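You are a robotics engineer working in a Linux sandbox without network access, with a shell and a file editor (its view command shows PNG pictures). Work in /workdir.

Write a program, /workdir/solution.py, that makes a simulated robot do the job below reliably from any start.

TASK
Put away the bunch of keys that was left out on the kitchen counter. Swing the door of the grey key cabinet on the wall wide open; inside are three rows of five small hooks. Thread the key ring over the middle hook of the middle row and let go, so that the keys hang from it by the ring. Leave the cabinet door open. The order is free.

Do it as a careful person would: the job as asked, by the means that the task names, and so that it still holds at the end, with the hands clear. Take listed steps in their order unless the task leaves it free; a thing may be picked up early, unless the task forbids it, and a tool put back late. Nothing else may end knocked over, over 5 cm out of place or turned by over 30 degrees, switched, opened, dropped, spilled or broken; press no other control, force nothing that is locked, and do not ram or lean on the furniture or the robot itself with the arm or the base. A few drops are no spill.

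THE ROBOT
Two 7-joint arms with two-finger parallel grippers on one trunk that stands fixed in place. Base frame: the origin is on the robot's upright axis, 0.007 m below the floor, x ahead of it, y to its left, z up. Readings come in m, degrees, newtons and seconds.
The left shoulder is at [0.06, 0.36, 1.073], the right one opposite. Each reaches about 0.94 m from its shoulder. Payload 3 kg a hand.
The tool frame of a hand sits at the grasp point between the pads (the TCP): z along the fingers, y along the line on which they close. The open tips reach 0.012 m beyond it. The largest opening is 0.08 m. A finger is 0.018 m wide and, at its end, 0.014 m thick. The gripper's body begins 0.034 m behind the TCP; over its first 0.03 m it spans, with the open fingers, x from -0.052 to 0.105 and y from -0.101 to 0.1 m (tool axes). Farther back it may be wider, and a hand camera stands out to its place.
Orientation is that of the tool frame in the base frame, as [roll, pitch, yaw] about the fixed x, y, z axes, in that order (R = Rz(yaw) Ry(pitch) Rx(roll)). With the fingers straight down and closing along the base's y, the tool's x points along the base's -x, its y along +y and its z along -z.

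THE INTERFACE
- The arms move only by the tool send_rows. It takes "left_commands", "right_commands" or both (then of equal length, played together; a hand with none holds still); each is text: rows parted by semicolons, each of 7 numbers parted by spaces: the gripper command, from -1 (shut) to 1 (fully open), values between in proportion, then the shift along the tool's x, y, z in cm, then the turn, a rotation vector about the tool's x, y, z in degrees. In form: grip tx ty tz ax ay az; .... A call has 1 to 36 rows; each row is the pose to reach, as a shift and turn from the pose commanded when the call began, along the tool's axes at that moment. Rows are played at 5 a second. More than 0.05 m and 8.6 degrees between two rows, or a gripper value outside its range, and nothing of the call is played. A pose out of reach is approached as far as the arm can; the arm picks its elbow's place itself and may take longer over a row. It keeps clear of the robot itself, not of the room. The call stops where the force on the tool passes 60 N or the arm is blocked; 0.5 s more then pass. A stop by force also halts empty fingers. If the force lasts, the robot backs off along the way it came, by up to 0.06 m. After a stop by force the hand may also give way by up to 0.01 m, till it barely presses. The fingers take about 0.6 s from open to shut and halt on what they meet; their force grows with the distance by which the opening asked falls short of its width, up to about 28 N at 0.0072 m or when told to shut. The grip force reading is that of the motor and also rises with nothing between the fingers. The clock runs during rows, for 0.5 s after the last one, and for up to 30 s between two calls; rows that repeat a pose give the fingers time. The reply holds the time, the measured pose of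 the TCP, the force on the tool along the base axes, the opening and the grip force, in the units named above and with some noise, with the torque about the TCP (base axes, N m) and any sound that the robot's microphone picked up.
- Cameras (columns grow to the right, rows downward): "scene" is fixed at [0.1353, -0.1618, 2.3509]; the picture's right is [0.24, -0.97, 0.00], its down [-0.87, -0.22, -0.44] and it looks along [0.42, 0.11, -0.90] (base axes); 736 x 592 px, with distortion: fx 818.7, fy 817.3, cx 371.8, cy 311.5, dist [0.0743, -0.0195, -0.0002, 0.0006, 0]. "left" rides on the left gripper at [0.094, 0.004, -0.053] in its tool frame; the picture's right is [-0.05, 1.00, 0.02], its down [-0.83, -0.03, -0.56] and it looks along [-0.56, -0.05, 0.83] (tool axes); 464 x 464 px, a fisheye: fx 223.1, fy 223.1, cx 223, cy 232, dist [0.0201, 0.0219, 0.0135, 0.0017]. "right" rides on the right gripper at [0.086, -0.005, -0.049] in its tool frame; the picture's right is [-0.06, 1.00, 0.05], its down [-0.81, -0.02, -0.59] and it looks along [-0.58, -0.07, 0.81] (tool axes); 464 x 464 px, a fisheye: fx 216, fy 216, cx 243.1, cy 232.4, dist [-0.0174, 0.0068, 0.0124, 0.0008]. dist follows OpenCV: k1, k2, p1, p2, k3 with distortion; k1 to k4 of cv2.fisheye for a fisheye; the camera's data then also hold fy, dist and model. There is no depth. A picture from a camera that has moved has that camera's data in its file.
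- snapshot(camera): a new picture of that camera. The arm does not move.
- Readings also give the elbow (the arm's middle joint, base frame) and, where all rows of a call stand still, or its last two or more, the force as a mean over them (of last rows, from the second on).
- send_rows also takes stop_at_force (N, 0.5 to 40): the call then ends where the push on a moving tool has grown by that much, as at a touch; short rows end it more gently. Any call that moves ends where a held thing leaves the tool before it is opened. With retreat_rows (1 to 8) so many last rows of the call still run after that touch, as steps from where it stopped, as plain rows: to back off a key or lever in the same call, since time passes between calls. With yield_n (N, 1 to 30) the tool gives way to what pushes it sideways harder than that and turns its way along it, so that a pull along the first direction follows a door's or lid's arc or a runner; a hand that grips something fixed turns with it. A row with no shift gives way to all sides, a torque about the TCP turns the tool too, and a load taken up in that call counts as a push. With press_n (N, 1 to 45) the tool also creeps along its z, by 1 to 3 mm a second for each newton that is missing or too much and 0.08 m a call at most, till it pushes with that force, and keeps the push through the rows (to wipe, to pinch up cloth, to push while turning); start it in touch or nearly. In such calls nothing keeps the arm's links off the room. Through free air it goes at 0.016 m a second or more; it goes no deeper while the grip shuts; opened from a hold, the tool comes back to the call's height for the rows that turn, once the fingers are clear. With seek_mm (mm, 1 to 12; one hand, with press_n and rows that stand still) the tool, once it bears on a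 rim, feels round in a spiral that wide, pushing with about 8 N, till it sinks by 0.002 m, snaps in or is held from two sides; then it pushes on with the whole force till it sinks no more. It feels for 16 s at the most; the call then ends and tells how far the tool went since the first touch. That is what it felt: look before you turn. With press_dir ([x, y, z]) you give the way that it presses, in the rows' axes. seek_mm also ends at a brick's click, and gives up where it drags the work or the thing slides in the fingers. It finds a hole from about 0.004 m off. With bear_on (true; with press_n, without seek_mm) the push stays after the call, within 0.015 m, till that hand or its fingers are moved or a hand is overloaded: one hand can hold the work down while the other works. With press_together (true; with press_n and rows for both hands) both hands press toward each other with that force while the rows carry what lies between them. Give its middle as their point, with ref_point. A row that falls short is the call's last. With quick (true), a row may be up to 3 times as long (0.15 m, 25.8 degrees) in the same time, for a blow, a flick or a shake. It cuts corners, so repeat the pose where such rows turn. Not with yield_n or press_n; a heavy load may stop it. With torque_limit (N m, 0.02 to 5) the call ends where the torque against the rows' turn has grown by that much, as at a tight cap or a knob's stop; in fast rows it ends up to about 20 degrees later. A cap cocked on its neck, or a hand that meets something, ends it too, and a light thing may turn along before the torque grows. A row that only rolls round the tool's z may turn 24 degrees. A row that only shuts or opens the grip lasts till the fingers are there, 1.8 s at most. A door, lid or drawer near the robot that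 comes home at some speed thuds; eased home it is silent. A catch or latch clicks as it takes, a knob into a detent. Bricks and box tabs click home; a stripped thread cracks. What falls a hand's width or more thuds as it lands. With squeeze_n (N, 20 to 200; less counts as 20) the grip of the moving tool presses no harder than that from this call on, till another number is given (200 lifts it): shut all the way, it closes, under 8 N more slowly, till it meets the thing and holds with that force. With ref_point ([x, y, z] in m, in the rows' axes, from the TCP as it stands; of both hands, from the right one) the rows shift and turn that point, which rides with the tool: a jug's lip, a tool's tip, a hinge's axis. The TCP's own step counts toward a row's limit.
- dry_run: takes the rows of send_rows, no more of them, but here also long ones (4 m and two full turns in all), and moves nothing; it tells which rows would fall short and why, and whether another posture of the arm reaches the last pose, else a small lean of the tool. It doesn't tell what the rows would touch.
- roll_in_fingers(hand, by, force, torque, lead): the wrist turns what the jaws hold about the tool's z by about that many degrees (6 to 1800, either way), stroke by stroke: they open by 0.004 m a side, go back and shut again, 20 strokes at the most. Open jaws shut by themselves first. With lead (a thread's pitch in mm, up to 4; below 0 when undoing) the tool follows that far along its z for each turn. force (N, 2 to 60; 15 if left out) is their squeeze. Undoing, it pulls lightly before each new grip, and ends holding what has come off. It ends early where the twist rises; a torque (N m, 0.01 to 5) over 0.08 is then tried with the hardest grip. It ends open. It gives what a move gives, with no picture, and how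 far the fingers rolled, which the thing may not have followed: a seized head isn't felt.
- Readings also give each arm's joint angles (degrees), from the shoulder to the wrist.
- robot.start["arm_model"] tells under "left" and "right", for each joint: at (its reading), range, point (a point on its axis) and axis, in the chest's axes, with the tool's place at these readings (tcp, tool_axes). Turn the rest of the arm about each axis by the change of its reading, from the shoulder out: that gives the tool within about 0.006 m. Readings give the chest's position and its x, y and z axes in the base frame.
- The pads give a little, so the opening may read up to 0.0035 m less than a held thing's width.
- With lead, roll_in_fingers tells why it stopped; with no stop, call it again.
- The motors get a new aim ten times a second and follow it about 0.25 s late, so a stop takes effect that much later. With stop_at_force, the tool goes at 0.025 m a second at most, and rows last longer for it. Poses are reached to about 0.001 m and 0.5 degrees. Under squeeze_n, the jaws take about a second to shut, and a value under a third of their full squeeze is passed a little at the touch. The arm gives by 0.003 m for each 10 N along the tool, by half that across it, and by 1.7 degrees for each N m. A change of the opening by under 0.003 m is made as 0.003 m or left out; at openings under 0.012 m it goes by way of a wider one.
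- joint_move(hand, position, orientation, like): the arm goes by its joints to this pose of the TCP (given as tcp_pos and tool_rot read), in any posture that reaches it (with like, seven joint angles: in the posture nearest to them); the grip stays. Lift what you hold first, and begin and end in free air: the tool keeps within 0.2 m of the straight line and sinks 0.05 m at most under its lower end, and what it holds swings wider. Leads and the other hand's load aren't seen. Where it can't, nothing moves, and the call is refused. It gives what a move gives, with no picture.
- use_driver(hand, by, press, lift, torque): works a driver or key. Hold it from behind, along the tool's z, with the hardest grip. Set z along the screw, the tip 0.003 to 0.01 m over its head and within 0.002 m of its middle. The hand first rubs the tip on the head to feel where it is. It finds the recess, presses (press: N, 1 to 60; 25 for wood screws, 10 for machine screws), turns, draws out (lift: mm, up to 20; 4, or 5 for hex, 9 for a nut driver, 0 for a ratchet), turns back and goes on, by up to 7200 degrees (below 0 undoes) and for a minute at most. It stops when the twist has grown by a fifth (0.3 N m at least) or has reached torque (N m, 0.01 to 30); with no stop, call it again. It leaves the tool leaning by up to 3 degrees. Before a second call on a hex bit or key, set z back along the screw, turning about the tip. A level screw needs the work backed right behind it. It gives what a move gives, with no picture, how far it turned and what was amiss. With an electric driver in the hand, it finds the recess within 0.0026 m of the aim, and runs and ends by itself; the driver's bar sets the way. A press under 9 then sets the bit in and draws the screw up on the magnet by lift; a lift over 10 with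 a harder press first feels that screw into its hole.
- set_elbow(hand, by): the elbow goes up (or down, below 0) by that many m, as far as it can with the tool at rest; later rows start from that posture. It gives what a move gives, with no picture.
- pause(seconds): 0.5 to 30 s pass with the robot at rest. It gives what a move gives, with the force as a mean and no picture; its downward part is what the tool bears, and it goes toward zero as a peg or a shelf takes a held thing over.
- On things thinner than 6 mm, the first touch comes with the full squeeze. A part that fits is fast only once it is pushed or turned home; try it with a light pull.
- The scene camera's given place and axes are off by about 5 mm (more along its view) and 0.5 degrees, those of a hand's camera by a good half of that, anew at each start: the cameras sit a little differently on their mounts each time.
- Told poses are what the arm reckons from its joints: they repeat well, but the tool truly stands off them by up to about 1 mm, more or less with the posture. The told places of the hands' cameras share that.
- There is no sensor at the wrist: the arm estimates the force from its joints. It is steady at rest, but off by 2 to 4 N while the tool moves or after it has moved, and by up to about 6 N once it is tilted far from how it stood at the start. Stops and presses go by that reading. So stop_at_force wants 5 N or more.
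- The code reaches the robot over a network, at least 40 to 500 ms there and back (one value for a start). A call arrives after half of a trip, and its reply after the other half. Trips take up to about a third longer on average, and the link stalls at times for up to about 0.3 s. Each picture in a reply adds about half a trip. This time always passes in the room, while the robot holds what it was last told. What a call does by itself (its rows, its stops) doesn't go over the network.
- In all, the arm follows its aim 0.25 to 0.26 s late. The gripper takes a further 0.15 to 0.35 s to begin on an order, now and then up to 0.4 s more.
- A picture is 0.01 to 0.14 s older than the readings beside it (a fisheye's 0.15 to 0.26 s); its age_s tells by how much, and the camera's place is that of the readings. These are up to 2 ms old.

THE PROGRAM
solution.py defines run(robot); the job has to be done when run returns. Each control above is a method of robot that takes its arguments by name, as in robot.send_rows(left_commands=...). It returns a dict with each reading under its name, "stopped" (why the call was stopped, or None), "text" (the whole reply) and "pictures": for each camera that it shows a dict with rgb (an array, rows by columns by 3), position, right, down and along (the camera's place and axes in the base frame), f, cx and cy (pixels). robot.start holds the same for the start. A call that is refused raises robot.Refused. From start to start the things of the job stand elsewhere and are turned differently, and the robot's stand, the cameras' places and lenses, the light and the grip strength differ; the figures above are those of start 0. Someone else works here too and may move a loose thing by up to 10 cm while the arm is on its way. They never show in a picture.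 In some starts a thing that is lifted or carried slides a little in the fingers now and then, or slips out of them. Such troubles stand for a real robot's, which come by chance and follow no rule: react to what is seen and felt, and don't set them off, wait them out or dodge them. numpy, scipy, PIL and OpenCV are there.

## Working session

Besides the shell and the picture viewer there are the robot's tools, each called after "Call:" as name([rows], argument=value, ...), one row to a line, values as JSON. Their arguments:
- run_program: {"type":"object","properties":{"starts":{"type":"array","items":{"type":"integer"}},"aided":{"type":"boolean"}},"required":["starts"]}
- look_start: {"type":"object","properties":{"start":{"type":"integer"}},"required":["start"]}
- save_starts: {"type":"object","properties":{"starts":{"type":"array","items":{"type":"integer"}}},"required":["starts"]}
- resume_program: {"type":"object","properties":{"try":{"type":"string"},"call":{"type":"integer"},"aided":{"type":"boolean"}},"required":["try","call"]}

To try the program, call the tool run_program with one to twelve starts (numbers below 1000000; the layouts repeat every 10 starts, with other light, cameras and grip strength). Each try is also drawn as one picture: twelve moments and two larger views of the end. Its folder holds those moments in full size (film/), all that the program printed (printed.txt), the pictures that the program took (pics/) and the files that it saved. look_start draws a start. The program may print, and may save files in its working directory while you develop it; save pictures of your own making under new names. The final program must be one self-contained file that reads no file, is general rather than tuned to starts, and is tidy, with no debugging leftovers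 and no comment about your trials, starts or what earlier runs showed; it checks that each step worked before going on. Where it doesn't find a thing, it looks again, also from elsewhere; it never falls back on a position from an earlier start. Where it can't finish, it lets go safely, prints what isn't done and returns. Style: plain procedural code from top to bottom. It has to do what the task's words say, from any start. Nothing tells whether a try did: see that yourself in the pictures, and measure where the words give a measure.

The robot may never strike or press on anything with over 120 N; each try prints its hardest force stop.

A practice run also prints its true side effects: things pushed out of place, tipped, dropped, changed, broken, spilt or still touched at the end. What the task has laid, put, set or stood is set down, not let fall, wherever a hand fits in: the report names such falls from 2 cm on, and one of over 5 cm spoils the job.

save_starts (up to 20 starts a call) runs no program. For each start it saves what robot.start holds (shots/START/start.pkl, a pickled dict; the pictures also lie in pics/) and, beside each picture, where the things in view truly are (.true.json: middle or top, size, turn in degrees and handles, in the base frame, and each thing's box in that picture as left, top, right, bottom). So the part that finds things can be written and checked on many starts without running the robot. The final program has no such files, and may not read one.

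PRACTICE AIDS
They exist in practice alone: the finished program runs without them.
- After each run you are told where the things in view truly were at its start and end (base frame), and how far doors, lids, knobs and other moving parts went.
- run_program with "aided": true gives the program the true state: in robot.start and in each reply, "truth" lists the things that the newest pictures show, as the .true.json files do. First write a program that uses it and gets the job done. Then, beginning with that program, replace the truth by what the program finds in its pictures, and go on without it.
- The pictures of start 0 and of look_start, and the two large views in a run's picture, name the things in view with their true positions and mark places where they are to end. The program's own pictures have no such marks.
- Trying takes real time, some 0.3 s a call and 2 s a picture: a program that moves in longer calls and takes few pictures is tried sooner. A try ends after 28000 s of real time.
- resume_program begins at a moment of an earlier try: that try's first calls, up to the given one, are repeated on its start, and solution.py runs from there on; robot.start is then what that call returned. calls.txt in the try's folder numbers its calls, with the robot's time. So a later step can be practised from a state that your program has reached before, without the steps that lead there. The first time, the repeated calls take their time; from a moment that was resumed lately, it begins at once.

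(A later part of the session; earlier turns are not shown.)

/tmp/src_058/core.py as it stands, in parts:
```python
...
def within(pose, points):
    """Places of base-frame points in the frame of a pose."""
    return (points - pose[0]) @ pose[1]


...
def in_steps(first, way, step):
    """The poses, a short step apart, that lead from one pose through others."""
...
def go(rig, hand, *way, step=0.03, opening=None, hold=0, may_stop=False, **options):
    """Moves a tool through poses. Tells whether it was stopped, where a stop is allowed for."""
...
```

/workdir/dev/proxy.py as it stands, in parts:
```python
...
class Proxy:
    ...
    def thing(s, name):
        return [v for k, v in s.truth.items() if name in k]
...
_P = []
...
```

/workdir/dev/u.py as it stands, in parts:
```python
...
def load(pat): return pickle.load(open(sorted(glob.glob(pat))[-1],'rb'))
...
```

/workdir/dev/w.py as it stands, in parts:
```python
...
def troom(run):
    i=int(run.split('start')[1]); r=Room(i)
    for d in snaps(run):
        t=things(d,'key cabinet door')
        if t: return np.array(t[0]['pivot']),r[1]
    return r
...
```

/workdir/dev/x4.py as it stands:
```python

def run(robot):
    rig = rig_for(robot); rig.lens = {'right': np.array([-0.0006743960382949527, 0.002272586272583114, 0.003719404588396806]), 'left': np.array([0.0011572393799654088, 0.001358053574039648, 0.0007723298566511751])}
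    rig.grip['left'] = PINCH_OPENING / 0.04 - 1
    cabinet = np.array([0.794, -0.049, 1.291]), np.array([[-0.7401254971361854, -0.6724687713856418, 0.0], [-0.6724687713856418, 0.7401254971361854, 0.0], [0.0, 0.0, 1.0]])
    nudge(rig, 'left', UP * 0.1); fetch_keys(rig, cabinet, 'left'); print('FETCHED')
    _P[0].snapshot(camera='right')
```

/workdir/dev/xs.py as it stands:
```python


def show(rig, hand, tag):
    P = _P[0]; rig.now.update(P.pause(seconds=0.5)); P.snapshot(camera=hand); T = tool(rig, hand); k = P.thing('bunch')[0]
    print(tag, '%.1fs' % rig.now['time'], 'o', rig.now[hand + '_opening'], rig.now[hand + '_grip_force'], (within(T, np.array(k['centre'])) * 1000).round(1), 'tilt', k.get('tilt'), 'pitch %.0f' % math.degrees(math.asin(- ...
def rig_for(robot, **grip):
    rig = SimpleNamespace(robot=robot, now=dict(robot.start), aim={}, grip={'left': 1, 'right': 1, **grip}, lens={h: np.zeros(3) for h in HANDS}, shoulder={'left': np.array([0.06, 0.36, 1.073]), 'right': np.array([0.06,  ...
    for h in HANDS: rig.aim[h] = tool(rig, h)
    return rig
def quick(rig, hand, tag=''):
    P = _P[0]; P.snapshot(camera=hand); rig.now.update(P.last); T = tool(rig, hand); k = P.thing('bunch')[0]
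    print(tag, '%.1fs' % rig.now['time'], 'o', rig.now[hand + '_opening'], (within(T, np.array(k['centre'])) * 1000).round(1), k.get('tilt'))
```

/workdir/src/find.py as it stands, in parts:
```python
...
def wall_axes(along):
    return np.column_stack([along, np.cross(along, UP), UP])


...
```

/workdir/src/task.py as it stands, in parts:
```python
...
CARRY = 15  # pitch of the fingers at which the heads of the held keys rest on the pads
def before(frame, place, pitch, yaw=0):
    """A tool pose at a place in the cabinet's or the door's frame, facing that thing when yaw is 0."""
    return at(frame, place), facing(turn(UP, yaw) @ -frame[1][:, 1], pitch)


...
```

```bash
cd /workdir && cat src/see.py src/find.py; cat dev/ik.py; cat dev/w.py; cat dev/ql
```

```text
# ---------------------------------------------------------------- pictures and outline fitting

def blurred(image, sigma):
    return cv2.GaussianBlur(image, (0, 0), sigma) if sigma else image


def edge_field(rgb):
    """Edge directions as doubled angles, about equally strong for faint and hard edges."""
    red, green, blue = np.sqrt(rgb.astype(np.float32) + 4).transpose(2, 0, 1)
    tensor = 0
    for layer, sigma in (((red + green + blue) / 3, 0.7), (red - blue, 1.2)):
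        right, down = (cv2.Scharr(blurred(layer, sigma), -1, *order) for order in ((1, 0), (0, 1)))
        tensor = tensor + np.dstack([right ** 2 - down ** 2, 2 * right * down, right ** 2 + down ** 2])
    strength = np.sqrt(tensor[..., 2:]) + 1e-6
    around = blurred(strength, 4)[..., None] + 1.5 * np.median(strength)
    return tensor[..., :2] / strength / (around + 0.3 * strength)


def as_view(picture, hand_pose, lens_shift):
    return SimpleNamespace(
        rgb=picture["rgb"], edges=edge_field(picture["rgb"]), hand=hand_pose,
        pose=(picture["position"] + hand_pose[1] @ lens_shift,
              np.column_stack([picture["right"], picture["down"], picture["along"]])),
        focal=np.array([picture["f"], picture["fy"]]), centre=np.array([picture["cx"], picture["cy"]]),
        bend=np.r_[picture["dist"][3::-1], 1])


def look(rig, hand):
    """A picture from a hand's camera, taken once the hand has come to rest."""
    rest(rig, hand, 0.5)
    return as_view(rig.robot.snapshot(camera=hand)["pictures"][hand], rig.aim[hand], rig.lens[hand])


def pixels(view, points):
    local = within(view.pose, points)
    radius = np.hypot(local[..., 0], local[..., 1]) + 1e-9
    angle = np.minimum(np.arctan2(radius, local[..., 2]), 1.5)
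    scale = angle * np.polyval(view.bend, angle ** 2) / radius
    return view.centre + view.focal * local[..., :2] * scale[..., None]


def rays(view, places):
    flat = (places - view.centre) / view.focal
    radius = np.linalg.norm(flat, axis=-1, keepdims=True) + 1e-9
    angles = np.linspace(0, 1.5, 500)
    angle = np.interp(radius, angles * np.polyval(view.bend, angles ** 2), angles)
    return np.concatenate([flat / radius * np.sin(angle), np.cos(angle)], axis=-1) @ view.pose[1].T


def sample(image, places):
    return cv2.remap(image, places.astype(np.float32), None, cv2.INTER_LINEAR)


def strokes(corners, spacing, closed=False):
    """A line through the corners as short strokes: an array of (start, end) pairs."""
    corners = np.array(list(corners) + list(corners[:closed]), float)
    pieces = []
    for a, b in zip(corners, corners[1:]):
        marks = np.linspace(a, b, 1 + math.ceil(np.linalg.norm(b - a) / spacing))
        pieces.append(np.stack([marks[:-1], marks[1:]], axis=1))
    return np.concatenate(pieces)


def circle(centre, radius, normal_axis, spacing):
    angles = np.linspace(0, 2 * math.pi, 1 + math.ceil(2 * math.pi * radius / spacing))
    rim = np.insert(np.c_[np.cos(angles), np.sin(angles)], normal_axis, 0, axis=1)
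    return strokes(centre + radius * rim, spacing)


def agreement(view, field, outlines):
    """For each of several outlines, how well its strokes lie along edges of the picture."""
    ends = pixels(view, outlines)
    x, y = np.moveaxis(ends[:, :, 1] - ends[:, :, 0], -1, 0)
    found = sample(field, ends.mean(axis=2))
    return np.mean((found[..., 0] * (y * y - x * x) - found[..., 1] * 2 * x * y) / (x * x + y * y + 1e-6), axis=1)


def fit(views, outlines_for, spread, blurs=(3, 2, 2, 1, 1, 0, 0, 0, 0, 0), count=300):
    """Searches the changes, of about the given spread, that lay an outline onto the edges seen.

    outlines_for turns rows of changes into outlines in the base frame. Returns the best
    change and its agreement with the picture that bears it out least.
    """
    random = np.random.default_rng(0)
    best = random.normal(size=(count, len(spread)))
    for sigma in blurs:
        fields = [blurred(view.edges, sigma) * (1 + sigma / 2) for view in views]
        for _ in range(3):
            a, b, c = best[random.integers(len(best), size=(3, count))]
            tried = np.vstack([best, a + (b - c) * random.uniform(0.2, 0.9, (count, 1))])
            outlines = outlines_for(tried * spread)
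            scores = np.array([agreement(*pair, outlines) for pair in zip(views, fields)])
            order = np.argsort(0.003 * np.sum(tried ** 2, axis=1) - scores.mean(axis=0))
            best = tried[order[:count // 6]]
    return best[0] * spread, scores[:, order[0]].min()


def moved(pose, changes):
    """Poses that differ from one by shifts and rotation vectors along its own axes."""
    turns = Rotation.from_rotvec(changes[..., 3:6], degrees=True).as_matrix()
    return at(pose, changes[..., :3]), pose[1] @ turns


def placed(poses, outline):
    """An outline at each of several poses."""
    return poses[0][:, None, None] + np.einsum("pij,sej->psei", poses[1], outline, optimize=True)


def fit_upright(views, pose, outline, shift, twist, **options):
    """The pose, shifted and turned about the vertical, at which an outline fits best; and its score."""
    spread = np.r_[np.ones(3) * shift, 0, 0, twist]
    change, score = fit(views, lambda changes: placed(moved(pose, changes), outline), spread, **options)
    return moved(pose, change), score


# ---------------------------------------------------------------- the hands' cameras

def pad_outline():
    """The edges of the open hand's black pads that its own camera sees, in the tool frame."""
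    side = strokes([(8.8, 40.3, 9.4), (8.8, 49.3, 9.4), (8.8, 49.3, -5.5)], 2.3)
    back = strokes([(8.8, 48.6, -5.5), (-8.8, 48.6, -5.5), (-8.8, 40.3, -5.5), (-8.8, 40.3, 9.4)], 3)
    pad = np.concatenate([side, back]) / 1000
    return np.concatenate([pad, pad * [1, -1, 1]])


def lens_offset(view):
    """How far a camera sits off its told place, judged by the pads; and how clearly they are seen."""
    return fit([view], lambda shifts: at(view.hand, pad_outline() - shifts[:, None, None]), np.full(3, 0.005))


def tune_camera(rig, hand, view, next_pose):
    """Corrects a camera's place by a picture, or by one from the hand's next pose if that is unclear."""
    shift, score = lens_offset(view)
    go(rig, hand, next_pose)
    if score < 0.6:
        shift, score = lens_offset(look(rig, hand))
    note('lens', shift, score)
    if score > 0.4:
        rig.lens[hand] = shift


# ---------------------------------------------------------------- seeing the cabinet

KNOB = np.array([0.253, 0.026, -0.036])
LOCK = np.array([0.263, 0.004, 0.079])
LABEL = np.array([0.1285, 0.0, 0.079])
MIDDLE_RAIL = np.array([0.1505, -0.0683, 0.026])
HOOK_TIP = MIDDLE_RAIL + (0, 0.027, -0.0107)
HOOK_BOWL = MIDDLE_RAIL + (0, 0.015, -0.018)


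def wall_axes(along):
    return np.column_stack([along, np.cross(along, UP), UP])


def door_rim(depth):
    corners = [(0.003, depth, -0.177), (0.297, depth, -0.177), (0.297, depth, 0.177), (0.003, depth, 0.177)]
    return strokes(corners, 0.012, closed=True)


def door_outline():
    return np.concatenate([door_rim(0.002), circle(KNOB, 0.0175, 1, 0.006), circle(LOCK, 0.011, 1, 0.006)])


def cabinet_outline():
    """The front rim of the open cabinet, its three rails and the stems of their hooks."""
    corners = np.array([(-1, 0, -1), (1, 0, -1), (1, 0, 1), (-1, 0, 1)])
    parts = [strokes((MIDDLE_RAIL[0], -0.018, 0) + corners * half, 0.025)
             for half in ((0.15, 0, 0.18), (0.138, 0, 0.168))]
    for row, edge in itertools.product((-1, 0, 1), (-1, 1)):
        rail = MIDDLE_RAIL + UP * 0.11 * row
        parts.append(strokes(rail + [(-0.13, 0, 0.01 * edge), (0.13, 0, 0.01 * edge)], 0.02))
        for x in np.arange(-2, 3) * 0.052 + 0.0015 * edge:
            parts.append(strokes(rail + [(x, 0.0065, -0.002), (x, 0.0065, -0.015)], 0.005))
    return np.concatenate(parts)


def angle_to_walls(views, door):
    """How far a door stands open, judged by the headings that most level edges in the room share."""
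    tried, votes = np.arange(-6, 36, 0.25), 0
    for view in views:
        field = blurred(view.edges, 2.5)[:int(pixels(view, view.hand[0])[1]) - 30]
        rows, columns = np.nonzero(np.linalg.norm(field, axis=2) > 0.35)
        places = np.c_[columns, rows]
        across = np.arctan2(field[rows, columns, 1], field[rows, columns, 0]) / 2
        planes = unit(np.cross(rays(view, places), rays(view, places + np.c_[-np.sin(across), np.cos(across)])))
        planes = planes[np.linalg.norm((places - view.centre) / view.focal, axis=1) < 0.95] @ door[1]
        misses = np.radians(tried)[:, None] + np.arctan2(planes[:, 1], planes[:, 0])
        weights = (abs(planes[:, 2]) > 0.15) * (1 - planes[:, 2] ** 2)
        votes = votes + np.exp(60 * (np.cos(4 * misses) - 1)) @ weights
    return tried[votes.argmax()]


def label_pattern(grain):
    canvas = np.zeros((200, 700), np.uint8)
    cv2.putText(canvas, "CHAVES", (30, 150), cv2.FONT_HERSHEY_SIMPLEX, 4, 255, 16)
    left, top, width, height = cv2.boundingRect(canvas)
    size = round(0.161 / grain), round(0.028 / grain)
    word = cv2.resize(canvas[top:top + height, left:left + width], size, interpolation=cv2.INTER_AREA)
    return blurred(np.pad(word, 5).astype(np.float32), 0.8)


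def likeness(image, pattern):
    """Normalised correlation with a pattern, damped where the image is flat."""
    window = pattern.shape[::-1]
    variance = cv2.blur(image ** 2, window) - cv2.blur(image, window) ** 2
    kernel = (pattern - pattern.mean()) / (pattern.std() * pattern.size)
    return cv2.filter2D(image, -1, kernel) / np.sqrt(variance + 0.03 ** 2)


def spot_door(view):
    """A rough pose of the door, from the word written on it; None if that is not in the picture."""
    grain = 0.003
    pattern = label_pattern(grain)
    grey = np.log(view.rgb.mean(axis=2, dtype=np.float32) + 10)
    down, across = np.mgrid[-100:100, -230:230] * grain
    best, door = 0.6, None
    for angle in range(0, 360, 12):
        axes = wall_axes(heading(angle))
        if axes[:, 1] @ view.pose[1][:, 2] > 0:
            continue
        for distance in np.geomspace(0.2, 0.9, 34):
            plane = at((view.pose[0], axes), np.dstack([across, np.full_like(down, -distance), -down]))
            _, score, _, (column, row) = cv2.minMaxLoc(likeness(sample(grey, pixels(view, plane)), pattern))
            if score > best:
                best, door = score, (plane[row, column] - axes @ LABEL, axes)
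    return door


def door_angle(view, cabinet):
    """How far the door stands open, judged by its upper edge and its free edge as seen from inside."""
    angles = np.arange(30, 130)
    outline = strokes([(0.02, -0.016, 0.177), (0.297, -0.016, 0.177), (0.297, -0.016, 0.0)], 0.008)
    scores = agreement(view, blurred(view.edges, 2), np.array([at(swung(cabinet, a), outline) for a in angles]))
    note('angle', (angles[scores.argmax()], scores[:55].max()), scores.max())
    return angles[scores.argmax()]


# ---------------------------------------------------------------- seeing the keys

RING = np.array([-0.0222, -0.0008, 0.0])
FAN = ((-30.0, -0.0011), (1.4, 0.0011), (32.5, 0.0034))
KEYS_HEIGHT = 0.0035
PLAQUE = np.array([0.055, 0.0375, 0.0])
COUNTER_FRONT, COUNTER_TOP = -0.03, -0.39


def keys_outline():
    """The ring and the three keys that fan out from it along x, as seen from above."""
    sides = [strokes([(9.5, 10.9, 0), (25.6, 10.9, 0)], 2.4), strokes([(30.6, 4.3, 0), (55, 4.3, 0)], 3.5)]
    ends = [strokes([(x, -half, 0), (x, half, 0)], 2.4) for x, half in ((6.5, 8), (28.6, 8), (57, 2))]
    key = np.concatenate(sides + [side * [1, -1, 1] for side in sides] + ends + [circle((13.2, 0, 0), 3.5, 2, 2.8)])
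    outline = circle(UP * 0.0014, 0.0135, 2, 0.0027)
    for angle, height in FAN:
        covered = np.all(abs(outline.mean(axis=1) @ turn(UP, angle) - (0.0177, 0, 0)) < 0.0115, axis=1)
        outline = np.concatenate([outline[~covered], at((UP * height, turn(UP, angle)), key / 1000)])
    return RING + outline


def plaque_outline():
    return strokes(PLAQUE * [(1, 1, 0), (-1, 1, 0), (-1, -1, 0), (1, -1, 0)], 0.004, closed=True)


def spot_flat(views, outline, area, extent, heights):
    """The level pose within an area at which an outline matches the pictures best; and its score."""
    grain, margin = 0.0012, 60
    rows, columns = (np.arange(-half, half, grain) for half in np.add(extent[::-1], margin * grain))
    planes = [at(area, np.dstack(np.broadcast_arrays(columns, rows[:, None], height))) for height in heights]
    fields = [blurred(np.mean([edge_field(sample(view.rgb, pixels(view, plane))) for view in views], axis=0), 0.8)
              for plane in planes]
    best, pose = -1, None
    for angle in range(0, 360, 5):
        ends = outline @ turn(UP, angle).T
        x, y, _ = unit(ends[:, 1] - ends[:, 0]).T
        column, row, _ = np.round(ends.mean(axis=1) / grain).astype(int).T + margin
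        kernel = np.zeros((2 * margin + 1, 2 * margin + 1, 2), np.float32)
        kernel[row, column] = np.c_[y * y - x * x, -2 * x * y] / len(ends)
        for plane, field in zip(planes, fields):
            scores = sum(cv2.matchTemplate(field[..., k], kernel[..., k], cv2.TM_CCORR) for k in (0, 1))
            _, score, _, (column, row) = cv2.minMaxLoc(scores)
            if score > best:
                best, pose = score, (plane[row + margin, column + margin], area[1] @ turn(UP, angle))
    return pose, best


def on_plaques(cabinet, keys):
    return within(cabinet, keys[0])[2] > COUNTER_TOP + 0.015


def plaque_ledge(views, cabinet, keys):
    """The middle of the top plaque's front edge, at the height of the keys on it, with x pointing outward."""
    plaque, _ = spot_flat(views, plaque_outline(), keys, (0.07, 0.07), [-KEYS_HEIGHT])
    plaque, score = fit_upright(views, plaque, plaque_outline(), 0.003, 2)
    note('plaque', plaque, score)
    side = max(range(0, 360, 90), key=lambda side: plaque[1] @ heading(side) @ cabinet[1][:, 0])
    return (at(plaque, heading(side) * PLAQUE + UP * KEYS_HEIGHT), plaque[1] @ turn(UP, side)), score


def counter_ledge(views, cabinet, keys):
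    """The ledge for keys on the bare counter: the nearest place on its front edge that is clear of the plaques."""
    plaque, _ = spot_flat(views, plaque_outline(), keys, (0.16, 0.16), [0.02])
    _, distance, height = within(cabinet, keys[0])
    gap = distance - within(cabinet, plaque[0])[1]
    distance += math.copysign(max(0, 0.125 - abs(gap)), gap)
    ledge = at(cabinet, (COUNTER_FRONT, distance, height)), flat_axes(cabinet[1][:, 0], 0)
    edge = strokes([(0, -0.08, -KEYS_HEIGHT), (0, 0.08, -KEYS_HEIGHT)], 0.004)
    from_inside = min(views, key=lambda view: within(ledge, view.pose[0])[0])
    return fit_upright([from_inside], ledge, edge, (0.003, 0, 0), 1)


def fit_held(view, held):
    """The pose of the keys in the tool frame, brought up to date with a picture; and its score."""
    outline = at(held, keys_outline())
    spread = np.array([0.003, 0.001, 0.0003, 2, 2, 1.5])
    change, score = fit([view], lambda changes: placed(moved(view.hand, changes), outline), spread)
    slide = moved((np.zeros(3), np.eye(3)), change)
    return (at(slide, held[0]), slide[1] @ held[1]), score


def keys_hang(view, cabinet):
    """Whether a picture shows the keys hanging by their ring from the middle hook."""
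    out = cabinet[1][:, 1]
    hook = at(cabinet, HOOK_BOWL), np.column_stack([-UP, np.cross(UP, out), out])
    outline = keys_outline() - RING + (0.0095, 0, 0)
    spread = np.array([0.001, 0.001, 0.003, 12, 3, 3])
    _, score = fit([view], lambda changes: placed(moved(hook, changes), outline), spread)
    note('hang', 0, score)
    return score > 0.3


def chain(model, q):
    """Joint places, tool place and tool axes (chest frame) of an arm at joint angles q."""
    R, t, places = np.eye(3), np.zeros(3), []
    for angle, at, point, axis in zip(q, model['at'], np.array(model['point']), model['axis']):
        places.append(R @ point + t)
        Q = turn(axis, angle - at)
        R, t = R @ Q, R @ (point - Q @ point) + t
    return np.array(places), R @ model['tcp'] + t, R @ np.array(model['tool_axes']).T

def postures(model, p, R, swing=0):
    low, high = (np.array(model['range']) + [6, -6]).T
    def miss(q):
        _, at, axes = chain(model, q)
        return np.r_[(at - p) * 1000, Rot.from_matrix(axes @ R.T).as_rotvec(degrees=True) * 4, (q[2]-swing) * 0.02]
    reach = p - model['point'][0]
    first = math.degrees(math.atan2(reach[1], reach[0])) * model['axis'][0][2]
    out = []
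    for twist in (0, -80, 80):
        for roll in (-150, -45, 60):
            r = least_squares(miss, [first, 20, 0, 90, twist, 45, roll], bounds=(low, high), max_nfev=40)
            if np.linalg.norm(r.fun[:6]) < 1 and not any(abs(r.x - o).max() < 5 for o in out): out.append(r.x)
    return out
import glob, json, sys, pickle, time
for f in ('core','see','find'):
    try: exec(open(f'/workdir/src/{f}.py').read())
    except FileNotFoundError: pass
np.set_printoptions(precision=4,suppress=True,linewidth=200)
_s=open('/workdir/dev/u.py').read(); exec(_s[_s.index('def load'):_s.index('from scipy')])
def snaps(run,tag='*'): return [pickle.load(open(f,'rb')) for f in sorted(glob.glob(f'/workdir/runs/{run}/snap*_{tag}.pkl'))]
def hp(d): return tool(SimpleNamespace(now=d['read']),d['cam'])
def V(d,lens=np.zeros(3)): return as_view(d['pic'],hp(d),lens)
def draw(view,outs,z=3,box=None,g=0.6,pad=25):
    im=cv2.resize(gam(view.rgb,g),None,fx=z,fy=z,interpolation=cv2.INTER_CUBIC); P=[]
    for o,col in zip(outs,[(0,255,0),(255,0,0),(0,255,255)]):
        px=(pixels(view,o)+0.5)*z-0.5; P.append(px.reshape(-1,2))
        for a,b in px:
            a,b=a*.75+b*.25,a*.25+b*.75
            cv2.line(im,tuple((a*16).round().astype(int).tolist()),tuple((b*16).round().astype(int).tolist()),col,1,cv2.LINE_AA,4)
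    if box=='auto':
        P=np.vstack(P); lo=np.maximum(P.min(0)-pad,0).astype(int); hi=(P.max(0)+pad).astype(int); return im[lo[1]:hi[1],lo[0]:hi[0]]
    return im if box is None else im[box[1]*z:box[3]*z,box[0]*z:box[2]*z]
def Room(i):
    T=truth(i%10)
    return T['piv'],np.column_stack([T['u'],T['n'],UP])
def things(d,name):
    t=d['truth'] or []
    if isinstance(t,dict): t=t['things']
    return [x for x in t if name in x['name']]
_L={}
def lens(run,h):
    if (run,h) not in _L:
        DD=[d for d in snaps(run) if d['cam']==h and d['read'][h+'_opening']>0.079]
        sp=glob.glob(f'/workdir/runs/{run}/start.pkl')
        if DD and not sp: v=V(DD[0])
        else:
            st=pickle.load(open(sp[0] if sp else '/workdir/shots/%s/start.pkl'%run.split('start')[1],'rb')); v=V({'pic':st['pictures'][h],'read':st,'cam':h})
        _L[run,h]=lens_offset(v)[0]
    return _L[run,h]
def views(run,tag='*'):
    return [(d,V(d,lens(run,d['cam']))) for d in snaps(run,tag) if d['cam']!='scene']
def rect(v,pose,w,h,res,img=None):
    a=(np.arange(w)-(w-1)/2)*res; b=(np.arange(h)-(h-1)/2)*res
    P=pose[0]+a[None,:,None]*pose[1][:,0]+b[:,None,None]*pose[1][:,1]
    return cv2.remap(v.rgb if img is None else img,pixels(v,P).astype(np.float32),None,cv2.INTER_CUBIC)
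def tkeys(d):
    t=things(d,'bunch')
    return (np.array(t[0]['centre']),turn(UP,t[0]['yaw'])) if t else None
DBG=[]
def note(*a): DBG.append(a)
def troom(run):
    i=int(run.split('start')[1]); r=Room(i)
    for d in snaps(run):
        t=things(d,'key cabinet door')
        if t: return np.array(t[0]['pivot']),r[1]
    return r
def notes(run):
    f=open(f'/workdir/runs/{run}/notes.pkl','rb'); out=[]
    while True:
        try: out.append(pickle.load(f))
        except EOFError: return out
#!/bin/bash
# compact joint log: dev/ql RUN regex
grep -E "$2" /workdir/runs/$1/log.txt | grep -v " snap " | sed -E 's/ send_rows//; s/ p \[[^]]*\] F \[[^]]*\]//; s/[a-z_]+\///g; s/(left|right) hand out of reach, approached as far as the arm can: row [0-9]+//; s/\(1 is at the shoulder\)//; s/, /,/g' | cut -c1-${3:-170}
```

```bash
cd /workdir && ls runs | tail -60 | tr '\n' ' '; echo; cat runs/058_start104/calls.txt | sed -n 50,75p | cut -c1-200; cat dev/proxy.py
```

```text
041_start37 041_start38 042_start40 042_start41 042_start42 042_start43 042_start44 042_start45 042_start46 042_start47 042_start48 042_start49 043_start50 043_start51 043_start52 043_start53 043_start54 043_start55 043_start56 043_start57 043_start58 043_start59 044_start59 045_start61 045_start62 045_start65 045_start66 046_start62 047_start62 048_start62 049_start62 050_start62 051_start62 052_start62 053_start62 053_start65 053_start66 054_start66 055_start71 055_start72 055_start75 055_start77 055_start78 056_start70 056_start73 056_start74 056_start76 057_start81 057_start84 058_start100 058_start101 058_start102 058_start103 058_start104 058_start105 058_start106 058_start107 058_start108 058_start109 059_start104 
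50 84.7 s pause
51 84.8 s snapshot
52 90.3 s send_rows
53 92.2 s joint_move
54 94.5 s send_rows
55 97.1 s joint_move
56 99.0 s send_rows
57 100.1 s pause
58 100.2 s snapshot
59 101.7 s send_rows
60 102.8 s pause
61 102.9 s snapshot
62 104.5 s send_rows
63 107.5 s send_rows
64 110.1 s send_rows
65 111.1 s send_rows
66 112.9 s send_rows
67 116.6 s send_rows
68 117.7 s pause
69 117.8 s snapshot
70 123.3 s send_rows
71 124.2 s send_rows
72 125.0 s send_rows
73 125.8 s send_rows
74 126.7 s send_rows
75 127.5 s send_rows


import pickle, time as _time
np.set_printoptions(precision=4, suppress=True, linewidth=200)
class Proxy:
    def __init__(s, robot):
        s.r = robot; s.start = robot.start; s.Refused = robot.Refused; s.n = 0; s.k = 0
        s.last = {k: v for k, v in robot.start.items() if k != 'pictures'}; s.log = open('log.txt', 'w'); s.truth = {}
        s.keep(robot.start); pickle.dump(dict(robot.start), open('start.pkl', 'wb'))
    def keep(s, r):
        t = r.get('truth') or []
        if isinstance(t, dict): t = t['things']
        s.seen = [x['name'] for x in t]
        for x in t: s.truth[x['name'] + ('%.3f' % x['centre'][2] if 'plaque' in x['name'] else '')] = x
    def thing(s, name):
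        return [v for k, v in s.truth.items() if name in k]
    def __getattr__(s, name):
        def call(**kw):
            import sys
            f = sys._getframe(1); names = []
            while f and f.f_code.co_name != 'run': names.append(f.f_code.co_name); f = f.f_back
            where = '/'.join(x for x in names[::-1] if x not in ('go', 'nudge', 'swing', 'look', '<listcomp>'))
            try: r = getattr(s.r, name)(**kw)
            except s.Refused as e:
                print('REFUSED', where, name, str(e)[:150]); raise
            s.k += 1
            s.last.update({k: v for k, v in r.items() if k != 'pictures'}); L = s.last
            h = kw.get('hand') or kw.get('camera') or ('left' if 'left_commands' in kw else 'right')
            if name == 'snapshot':
                s.n += 1; s.keep(r)
                pickle.dump({'pic': r['pictures'][h], 'truth': r.get('truth'), 'read': dict(L), 'tag': where, 'cam': h}, open('snap%03d_%s.pkl' % (s.n, where.split('/')[-1]), 'wb'))
                print(s.k, 'snap', s.n, where, file=s.log, flush=True)
            elif name != 'pause':
                print(s.k, name, where, h, 't', L['time'], 'p', L[h + '_tcp_pos'], 'F', L[h + '_wrist_force'], 'o', L[h + '_opening'], L[h + '_grip_force'], 'q', [round(q) for q in L[h + '_joint angles']], r.get('stopped') or '', ' / '.join(l[:260] for l in r['text'].split('\n') if l and not l.startswith(('time', 'left_', 'right_', 'chest', 'stopped', 'head', 'left joints', 'right joints'))), file=s.log, flush=True)
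            return r
        return call
def note(what, x, score):
    import sys
    P = _P[0]; f = sys._getframe(1); msg = ''
    mm = lambda v: str(np.round(np.asarray(v) * 1000, 1).tolist()).replace(' ', '')
    k = P.thing('bunch'); d = P.thing('cabinet door'); q = P.thing('plaque')
    hand = f.f_locals.get('hand', 'left'); T = tool(SimpleNamespace(now=P.last), hand)
    pickle.dump((P.n, what, x, score), P.notes); P.notes.flush()
    if what in ('lens', 'ledge'): msg = mm(x)
    if what in ('over', 'angle'): msg = '%.4f %.2f' % x
    if what in ('pinch', 'grip'): msg = 'o %.4f dz %.1f' % (P.last[hand + '_opening'], (T[0][2] - x[0][2]) * 1000)
    if what == 'held': msg = mm(x[0]) + str(Rotation.from_matrix(x[1]).as_euler('xyz', degrees=True).round()) + ' o %.4f' % P.last[hand + '_opening'] + (' err ' + mm(x[0] - within(T, np.array(k[0]['centre']))) if k else '')
    if what == 'keys' and k: msg = mm(x[0] - k[0]['centre']) + ' %.0f' % bearing(x[1][:, 0], heading(k[0]['yaw'])) + (' TILT %s' % k[0]['tilt'] if k[0].get('tilt') else '')
    if what == 'plaque' and q:
        q = max(q, key=lambda t: t['centre'][2]); msg = mm(x[0] - q['centre'] - UP * 0.004) + ' %.0f' % ((bearing(x[1][:, 0], heading(q['yaw'])) + 90) % 180 - 90)
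    if what == 'door' and d: msg = mm(x[0] - d[0]['pivot']) + mm(at(x, KNOB) - d[0]['handles'][0])
    if what == 'cabinet' and d: msg = mm(x[0] - d[0]['pivot'])
    print('#', what, '%.2f' % score, msg, file=P.log, flush=True)
def peek(rig, tag, hand='left'):
    P = _P[0]; P.snapshot(camera=hand); T = tool(rig, hand)
    k = P.thing('bunch')[0]; q = max(P.thing('plaque'), key=lambda t: t['centre'][2])
    print('# peek', tag, 'o', rig.now[hand + '_opening'], 'z', T[0][2], 'Fz', rig.now[hand + '_wrist_force'][2], 'keys', (within(T, np.array(k['centre'])) * 1000).round(1), round(bearing(heading(k['yaw']), T[1][:, 0])), k.get('tilt'), 'plaque', q['centre'][:2], q['yaw'], 'roll %.2f' % math.degrees(T[1][2, 1]), file=P.log, flush=True)
_P = []
_run = run
def run(robot):
    t = _time.process_time()
    p = Proxy(robot); _P[:] = [p]; p.notes = open('notes.pkl', 'wb')
    try: _run(p)
    except Trouble as e: print('TROUBLE', e, p.last['text'][:300])
    print('cpu', round(_time.process_time() - t))
```

```bash
cd /workdir && for r in 042_start40 042_start44 042_start49; do echo $r; dev/ql $r "right" 200; done; python - <<'E'
import pickle
s=pickle.load(open('shots/0/start.pkl','rb'))
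for k,v in s['arm_model']['right'].items(): print(k,v)
E
```

```text
042_start40
1 tune_camera right t 2.5 o 0.0799 0.0 q [29,-48,-8,97,-7,130,19]  
54 fetch_keys right t 103.3 o 0.0799 0.0 q [44,-43,5,116,2,87,5]  
55 joint_move fetch_keys right t 106.2 o 0.0799 0.2 q [65,25,-23,85,11,57,-3]  
56 take_keys right t 108.5 o 0.0469 0.0 q [46,58,-18,44,18,58,-5]  
59 take_keys right t 111.8 o 0.0469 0.1 q [47,58,-18,47,16,68,-5]  
62 take_keys right t 115.2 o 0.0469 0.2 q [46,60,-18,43,16,71,-5]  
63 feel right t 118.3 o 0.0469 0.0 q [46,60,-18,46,16,69,-5]  
64 take_keys right t 121.1 o 0.0357 27.8 q [46,60,-18,46,16,69,-5]  
65 take_keys right t 122.3 o 0.0357 27.6 q [46,60,-18,45,16,69,-5]  
66 take_keys right t 124.1 o 0.0357 27.8 q [46,59,-17,45,15,78,-5]  
67 take_keys right t 126.6 o 0.0357 27.5 q [46,59,-17,47,15,75,-5]  
68 take_keys right t 128.0 o 0.0357 27.3 q [46,58,-17,46,15,77,-5]  
69 turn_ring_up right t 130.2 o 0.0357 27.0 q [45,62,-16,42,16,60,-5]  
70 turn_ring_up right t 132.9 o 0.0357 26.1 q [33,48,13,82,19,-26,-24]  
73 fetch_keys right t 142.9 o 0.0357 26.9 q [-38,-76,10,151,-14,32,25]  
94  right t 196.5 o 0.0357 27.1 q [-48,-67,45,134,-7,40,50]  
95 locate_hooks right t 198.8 o 0.0357 26.8 q [-70,-59,66,94,-4,60,58]  
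98 locate_hooks right t 202.3 o 0.0357 27.2 q [-91,-55,78,82,-2,54,59]  
101 locate_hooks right t 205.4 o 0.0357 27.3 q [-80,-58,73,103,-3,42,61]  
104 hang_keys right t 210.2 o 0.0357 26.5 q [-88,-55,82,97,0,44,61]  
107 hang_keys right t 215.7 o 0.0357 26.9 q [-93,-55,85,96,0,41,61]  
108 feel right t 218.0 o 0.0357 27.1 q [-93,-56,85,97,0,41,62] stopped in row 8 (right hand): the force on the tool changed by as much as was asked; the commanded pose now lies on the row's line,as fa
109 feel right t 219.7 o 0.0357 26.9 q [-93,-56,85,97,0,41,62] stopped in row 5 (right hand): the force on the tool changed by as much as was asked; the commanded pose now lies on the row's line,as fa
110 hang_keys right t 222.2 o 0.0697 0.0 q [-93,-55,85,96,0,41,62]  
111 hang_keys right t 224.6 o 0.0697 0.2 q [-87,-56,82,99,0,44,63]  
112 hang_keys right t 226.0 o 0.0697 0.0 q [-82,-49,80,91,1,58,58]  
115 hang_keys right t 230.5 o 0.0697 0.1 q [-59,-55,68,101,1,67,61]  
042_start44
1 tune_camera right t 2.4 o 0.08 0.1 q [5,-47,-2,98,-1,129,3]  
54 fetch_keys right t 96.2 o 0.08 0.0 q [18,-55,13,120,14,94,-7]  
55 joint_move fetch_keys right t 99.0 o 0.08 0.1 q [65,13,-26,102,7,51,-1]  
56 take_keys right t 100.8 o 0.0469 0.1 q [43,56,-18,43,16,79,-22]  
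59 take_keys right t 103.7 o 0.0469 0.1 q [46,48,-18,64,14,71,-24]  
62 take_keys right t 106.6 o 0.0469 0.0 q [46,48,-18,64,14,70,-24]  
63 feel right t 109.6 o 0.0469 0.0 q [46,49,-18,65,15,68,-24]  
64 take_keys right t 112.3 o 0.0354 24.7 q [46,49,-18,65,15,68,-24]  
65 take_keys right t 113.3 o 0.0354 24.8 q [46,48,-18,65,14,68,-24]  
66 turn_ring_up right t 114.8 o 0.0354 25.0 q [43,59,-16,44,15,78,-21]  
67 turn_ring_up right t 118.5 o 0.0354 24.8 q [48,38,-12,101,8,-33,3]  
70 fetch_keys right t 128.1 o 0.0354 24.9 q [-57,-82,9,153,12,33,-2]  
91  right t 179.5 o 0.0354 25.0 q [-60,-85,42,142,20,42,26]  
92 locate_hooks right t 181.8 o 0.0354 24.6 q [-75,-79,54,106,20,60,40]  
95 locate_hooks right t 184.8 o 0.0354 24.3 q [-91,-72,63,98,23,50,42]  
98 locate_hooks right t 187.4 o 0.0354 24.7 q [-84,-76,64,116,26,40,40]  
101 hang_keys right t 191.8 o 0.0352 24.3 q [-89,-72,70,111,27,42,41]  
104 hang_keys right t 197.0 o 0.0352 24.5 q [-92,-70,73,110,28,38,41]  
105 feel right t 199.2 o 0.0352 24.7 q [-92,-71,74,110,28,38,41] stopped in row 7 (right hand): the force on the tool changed by as much as was asked; the commanded pose now lies on the row's line,as 
106 feel right t 200.8 o 0.0352 24.7 q [-92,-71,74,111,28,38,41] stopped in row 5 (right hand): the force on the tool changed by as much as was asked; the commanded pose now lies on the row's line,as 
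107 hang_keys right t 203.1 o 0.0704 0.1 q [-92,-71,74,111,28,38,41]  
108 hang_keys right t 205.5 o 0.0704 0.0 q [-87,-73,72,113,27,40,42]  
109 hang_keys right t 206.9 o 0.0704 0.1 q [-82,-67,65,105,24,57,41]  
112 hang_keys right t 210.3 o 0.0704 0.0 q [-64,-76,56,113,22,69,43]  
042_start49
1 tune_camera right t 2.2 o 0.08 0.0 q [6,-47,-2,97,-1,129,4]  
54 fetch_keys right t 96.9 o 0.08 0.0 q [19,-46,17,115,15,90,-6]  
55 joint_move fetch_keys right t 99.7 o 0.08 0.0 q [63,24,-23,87,10,56,-3]  
56 take_keys right t 102.2 o 0.047 0.1 q [41,60,-21,45,18,53,1]  
59 take_keys right t 104.8 o 0.047 0.0 q [41,59,-20,47,17,64,1]  
62 take_keys right t 107.7 o 0.047 0.1 q [40,61,-20,44,17,66,2]  
63 feel right t 110.7 o 0.047 0.2 q [40,61,-19,46,17,64,1]  
64 take_keys right t 113.4 o 0.0356 29.3 q [40,61,-19,46,17,64,1]  
65 take_keys right t 114.4 o 0.0356 29.7 q [40,61,-19,45,17,65,2]  
66 take_keys right t 116.0 o 0.0356 29.2 q [40,60,-19,44,16,75,2]  
67 take_keys right t 118.5 o 0.0355 29.1 q [40,60,-18,46,17,73,2]  
68 take_keys right t 119.7 o 0.0355 29.2 q [40,60,-18,44,16,75,2]  
69 turn_ring_up right t 121.9 o 0.0355 28.8 q [42,63,-23,45,21,53,0]  
70 turn_ring_up right t 124.7 o 0.0355 28.7 q [14,53,33,78,20,-24,-43]  
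73 fetch_keys right t 134.3 o 0.0355 28.7 q [-30,-80,8,152,-19,37,27]  
74 fetch_keys right t 135.2 o 0.0355 29.6 q [-36,-78,8,151,-21,36,29]  
95  right t 185.3 o 0.0355 28.9 q [-46,-66,44,134,-13,42,54]  
96 locate_hooks right t 187.6 o 0.0355 28.8 q [-69,-56,68,94,-10,62,62]  
99 locate_hooks right t 190.7 o 0.0355 28.6 q [-90,-52,79,84,-9,54,62]  
102 locate_hooks right t 193.3 o 0.0355 28.7 q [-80,-55,74,104,-10,43,66]  
105 hang_keys right t 197.6 o 0.0355 27.7 q [-89,-52,83,98,-7,44,65]  
108 hang_keys right t 202.9 o 0.0355 28.0 q [-93,-51,85,98,-6,42,65]  
109 feel right t 205.0 o 0.0355 28.6 q [-93,-52,86,98,-6,41,66] stopped in row 7 (right hand): the force on the tool changed by as much as was asked; the commanded pose now lies on the row's line,as f
110 feel right t 206.6 o 0.0355 28.1 q [-93,-52,86,98,-6,41,66] stopped in row 5 (right hand): the force on the tool changed by as much as was asked; the commanded pose now lies on the row's line,as f
111 hang_keys right t 208.8 o 0.0705 0.1 q [-93,-52,86,98,-6,41,65]  
112 hang_keys right t 211.2 o 0.0705 0.1 q [-86,-53,83,101,-6,44,67]  
113 hang_keys right t 212.5 o 0.0705 0.0 q [-82,-46,80,93,-4,58,61]  
116 hang_keys right t 215.9 o 0.0705 0.0 q [-58,-52,68,102,-4,68,64]  
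at [30.99, -21.18, 5.67, 75.45, 2.54, 125.68, 37.9]
range [[-164.0, 164.0], [-99.0, 99.0], [-164.0, 164.0], [6.0, 174.0], [-164.0, 164.0], [-33.0, 179.0], [-209.0, 119.0]]
point [[0.06, -0.36, 0.0], [0.06, -0.36, 0.0], [-0.0379, -0.4188, 0.2947], [0.0235, -0.3724, 0.3243], [0.2302, -0.2078, 0.6149], [0.2302, -0.2078, 0.6149], [0.2997, -0.1539, 0.5078]]
axis [[0.0, 0.0, 1.0], [-0.515, 0.8572, 0.0], [-0.3097, -0.1861, 0.9324], [-0.5915, 0.8055, -0.0357], [0.6428, 0.4978, 0.5823], [-0.6124, 0.7905, 0.0003], [-0.0012, -0.0006, -1.0]]
slides [False, False, False, False, False, False, False]
tcp [0.2995, -0.154, 0.4078]
tool_axes [[-1.0, 0.0024, 0.0012], [0.0024, 1.0, -0.0006], [-0.0012, -0.0006, -1.0]]
```

```bash
cd /workdir && cat dev/mkres.py; cat dev/u.py | head -60; cat runs/058_start104/printed.txt; ls runs/058_start104 runs/058_start104/pics | head -60
```

```text
# dev/mkres.py RUN HAND -> dev/x4.py: carries on with fetch_keys from a resumed moment
import sys
exec(open('/workdir/dev/w.py').read())
run,hand=sys.argv[1:3]
R=troom(run); L=[n[2].tolist() for n in notes(run) if n[1]=='lens']
open('/workdir/dev/x4.py','w').write(f'''
def run(robot):
    rig = rig_for(robot); rig.lens = {{'right': np.array({L[0]}), 'left': np.array({L[1]})}}
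    rig.grip['left'] = PINCH_OPENING / 0.04 - 1
    cabinet = np.array({R[0].tolist()}), np.array({R[1].tolist()})
    fetch_keys(rig, cabinet, {hand!r}); print('FETCHED')
    _P[0].snapshot(camera='right')
''')
import glob, json, sys
exec(open('/workdir/dev/base.py').read()); exec(open('/workdir/dev/cam.py').read())
np.set_printoptions(precision=4,suppress=True,linewidth=200)
def load(pat): return pickle.load(open(sorted(glob.glob(pat))[-1],'rb'))
def save(name,rgb): cv2.imwrite('/workdir/v/'+name+'.png',rgb[:,:,::-1] if rgb.ndim==3 else rgb)
def grid(im,res,step,col=(0,255,0)):
    im=im.copy(); h,w=im.shape[:2]; o=im.copy()
    for k in range(-100,100):
        x=int(round((w-1)/2+k*step/res)); y=int(round((h-1)/2+k*step/res))
        cv2.line(o,(x,0),(x,h),col,1); cv2.line(o,(0,y),(w,y),col,1)
    im=cv2.addWeighted(im,.8,o,.2,0)
    for k in range(-100,100):
        x=int(round((w-1)/2+k*step/res)); y=int(round((h-1)/2+k*step/res))
        cv2.putText(im,'%g'%round(k*step*1000),(x,10),0,.35,(255,255,0)); cv2.putText(im,'%g'%round(k*step*1000),(0,y),0,.35,(255,255,0))
    return im
def tile(ims,n):
    ims=list(ims)
    h=max(i.shape[0] for i in ims); w=max(i.shape[1] for i in ims)
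    ims=[np.pad(i if i.ndim==3 else np.dstack([i]*3),((0,h-i.shape[0]),(0,w-i.shape[1]),(0,0))) for i in ims]
    while len(ims)%n: ims.append(ims[0]*0)
    return np.vstack([np.hstack(ims[k:k+n]) for k in range(0,len(ims),n)])
def truth(i):
    T={}
    for j in (i%10,i%10+10,i):
        for f in glob.glob(f'/workdir/shots/{j}/pics/*.true.json'):
            for t in json.load(open(f))['things']: T[t['name'].split()[-1]]=t
    d=T['door']; piv=np.array(d['pivot']); c=np.array(d['centre'])
    h=np.array(d['handles'][0])
    u=turn(UP,d['now']+math.degrees(math.atan2(0.026,0.253)))@unit((h-piv)*[1,1,0])
    T.update(piv=piv,u=u,n=np.cross(u,UP),now=d['now'],knob=h)
    return T
def gam(im,g=0.6): return (255*(im/255.)**g).astype(np.uint8)
from scipy.optimize import least_squares
def corrected(d, x):
    pic=dict(d['pic']); p,R=pose(d['cam'],d['read'])
    Q=Rot.from_rotvec(R@x[3:6]).as_matrix()
    pic['position']=pic['position']+R@x[:3]
    for k in ('right','down','along'): pic[k]=Q@pic[k]
    if len(x)>6:
        pic['f']=pic['f']*(1+x[6]); pic['fy']=pic['fy']*(1+x[6]); pic['cx']+=x[7]*100; pic['cy']+=x[8]*100
    return pic
Stopping: the right hand fell short of its goal.
The keys could not be set down: the right hand fell short of its goal.
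Not done: the cabinet door is not seen wide open.
Not done: the keys do not hang on the middle hook.
runs/058_start104:
calls.txt
film
film.png
pics
printed.txt
solution.py

runs/058_start104/pics:
000_left.json
000_left.png
000_right.json
000_right.png
000_scene.json
000_scene.png
006_left.json
006_left.png
011_left.json
011_left.png
015_left.json
015_left.png
019_left.json
019_left.png
024_left.json
024_left.png
038_left.json
038_left.png
041_left.json
041_left.png
046_left.json
046_left.png
060_left.json
060_left.png
063_left.json
063_left.png
072_right.json
072_right.png
076_right.json
076_right.png
086_right.json
086_right.png
```

```bash
cd /workdir && python - <<'E'
exec(open('dev/w.py').read())
for r in ('042_start40','042_start44','042_start49'):
    R=troom(r); print(r,R[0],R[1][:,0],R[1][:,1])
E
cat > dev/x2.py <<'E'
U={0:None}
def true_cabinet(robot, u):
    r = robot.snapshot(camera='scene'); d = _P[0].thing('cabinet door')
    return np.array(d[0]['pivot']), wall_axes(np.array(u))
def run(robot):
    rig = rig_for(robot, right=-1)
    cabinet = true_cabinet(robot, UU)
    way = [((0, 0.28, -0.08), 83), ((0.3, 0.36, 0.05), 90), ((0.52, 0.2, 0.12), 45), ((0.65, 0.06, 0.12), 0)]
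    poses = in_steps(rig.aim['right'], [before(cabinet, p, CARRY, y) for p, y in way], 0.03)
    print(within(cabinet, rig.aim['right'][0]), rig.now['right_joint angles'])
    for k in range(0, 24, 2):
        go(rig, 'right', *poses[k:k+2], step=0.04)
        print(within(cabinet, rig.aim['right'][0]).round(2), np.round(rig.now['right_joint angles']))
E
```

```text
042_start40 [ 0.841 -0.075  1.307] [-0.7176 -0.6965  0.    ] [-0.6965  0.7176  0.    ]
042_start44 [ 0.808 -0.181  1.306] [-0.7772 -0.6293  0.    ] [-0.6293  0.7772  0.    ]
042_start49 [ 0.844 -0.108  1.307] [-0.7514 -0.6598  0.    ] [-0.6598  0.7514  0.    ]
```

```bash
cd /workdir && sed -i 's/^U={0:None}/UU=[-0.7772,-0.6293,0]/' dev/x2.py && dev/mk dev/xs.py dev/x2.py
```

```text
1018 solution.py
```

Call:
resume_program(try="runs/058_start104", call=69, aided=true)

```text
start 104: the program ran to its end; ended at 132 s after 13 calls; force stops 0; side effects: house keys is still touched; picture: runs/060_start104/film.png
truly, at the start (base frame, m): key cabinet door middle [0.696, -0.281, 1.306], turned to 0.0 degrees (shut 0.0, open 105.0); bunch of keys middle [0.724, 0.113, 0.944], turned 124.0 degrees
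truly, at the end (base frame, m): key cabinet door middle [0.696, -0.281, 1.306], turned to 0.0 degrees (shut 0.0, open 105.0); bunch of keys middle [0.321, -0.22, 1.411], turned -96.0 degrees
truly, parts that move: key cabinet door turns from 0 (shut) to 105 (open) degrees: 0 at the start, 0 to 0 on the way, 0 at the end; microwave door turns from 0 (shut) to 100 (open) degrees: 0 at the start, 0 to 0 on the way, 0 at the end; microwave time dial turns from 0 (shut) to 330 (open) degrees: -0 at the start, -0 to -0 on the way, -0 at the end; microwave stop button slides from 0 (shut) to 2 (open) mm: -0 at the start, -0 to -0 on the way, -0 at the end; microwave turntable turns from 0 (shut) to 90 (open) degrees: 0 at the start, 0 to 0 on the way, 0 at the end; right counter cupboard door turns from 0 (shut) to 94 (open) degrees: 0 at the start, 0 to 0 on the way, 0 at the end; microwave start button slides from 0 (shut) to 2 (open) mm: -0 at the start, -0 to -0 on the way, -0 at the end; coffee machine switch turns from -7 (shut) to 7 (open) degrees: -7 at the start, -7 to -7 on the way, -7 at the end
[-0.1016  0.2898 -0.2353] [58.2, 40.7, -28.2, 101.3, 0.1, -32.5, 18.3]
[-0.07  0.29 -0.19] [ 60.  32. -29. 109.  -2. -32.  16.]
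[-0.04  0.28 -0.15] [ 62.  22. -30. 115.  -2. -30.  13.]
[-0.01  0.28 -0.1 ] [ 65.  14. -32. 120.  -2. -27.   9.]
[ 0.03  0.29 -0.07] [ 72.   4. -36. 127.   8. -25.  -4.]
[ 0.08  0.3  -0.05] [ 74.  -8. -30. 133.  28. -25. -27.]
[ 0.13  0.31 -0.03] [ 66. -17. -16. 138.  44. -23. -42.]
[ 0.18  0.33 -0.  ] [ 54. -26.  -1. 142.  58. -20. -53.]
[0.23 0.34 0.02] [ 31. -39.  19. 145.  71.  -6. -57.]
[0.28 0.35 0.04] [ 20. -54.  25. 151.  65.   8. -46.]
[0.32 0.34 0.06] [ 13. -68.  26. 154.  59.  19. -36.]
[0.37 0.31 0.07] [  4. -79.  24. 156.  50.  28. -27.]
[0.41 0.28 0.08] [ -5. -86.  20. 157.  44.  35. -22.]
cpu 0
```

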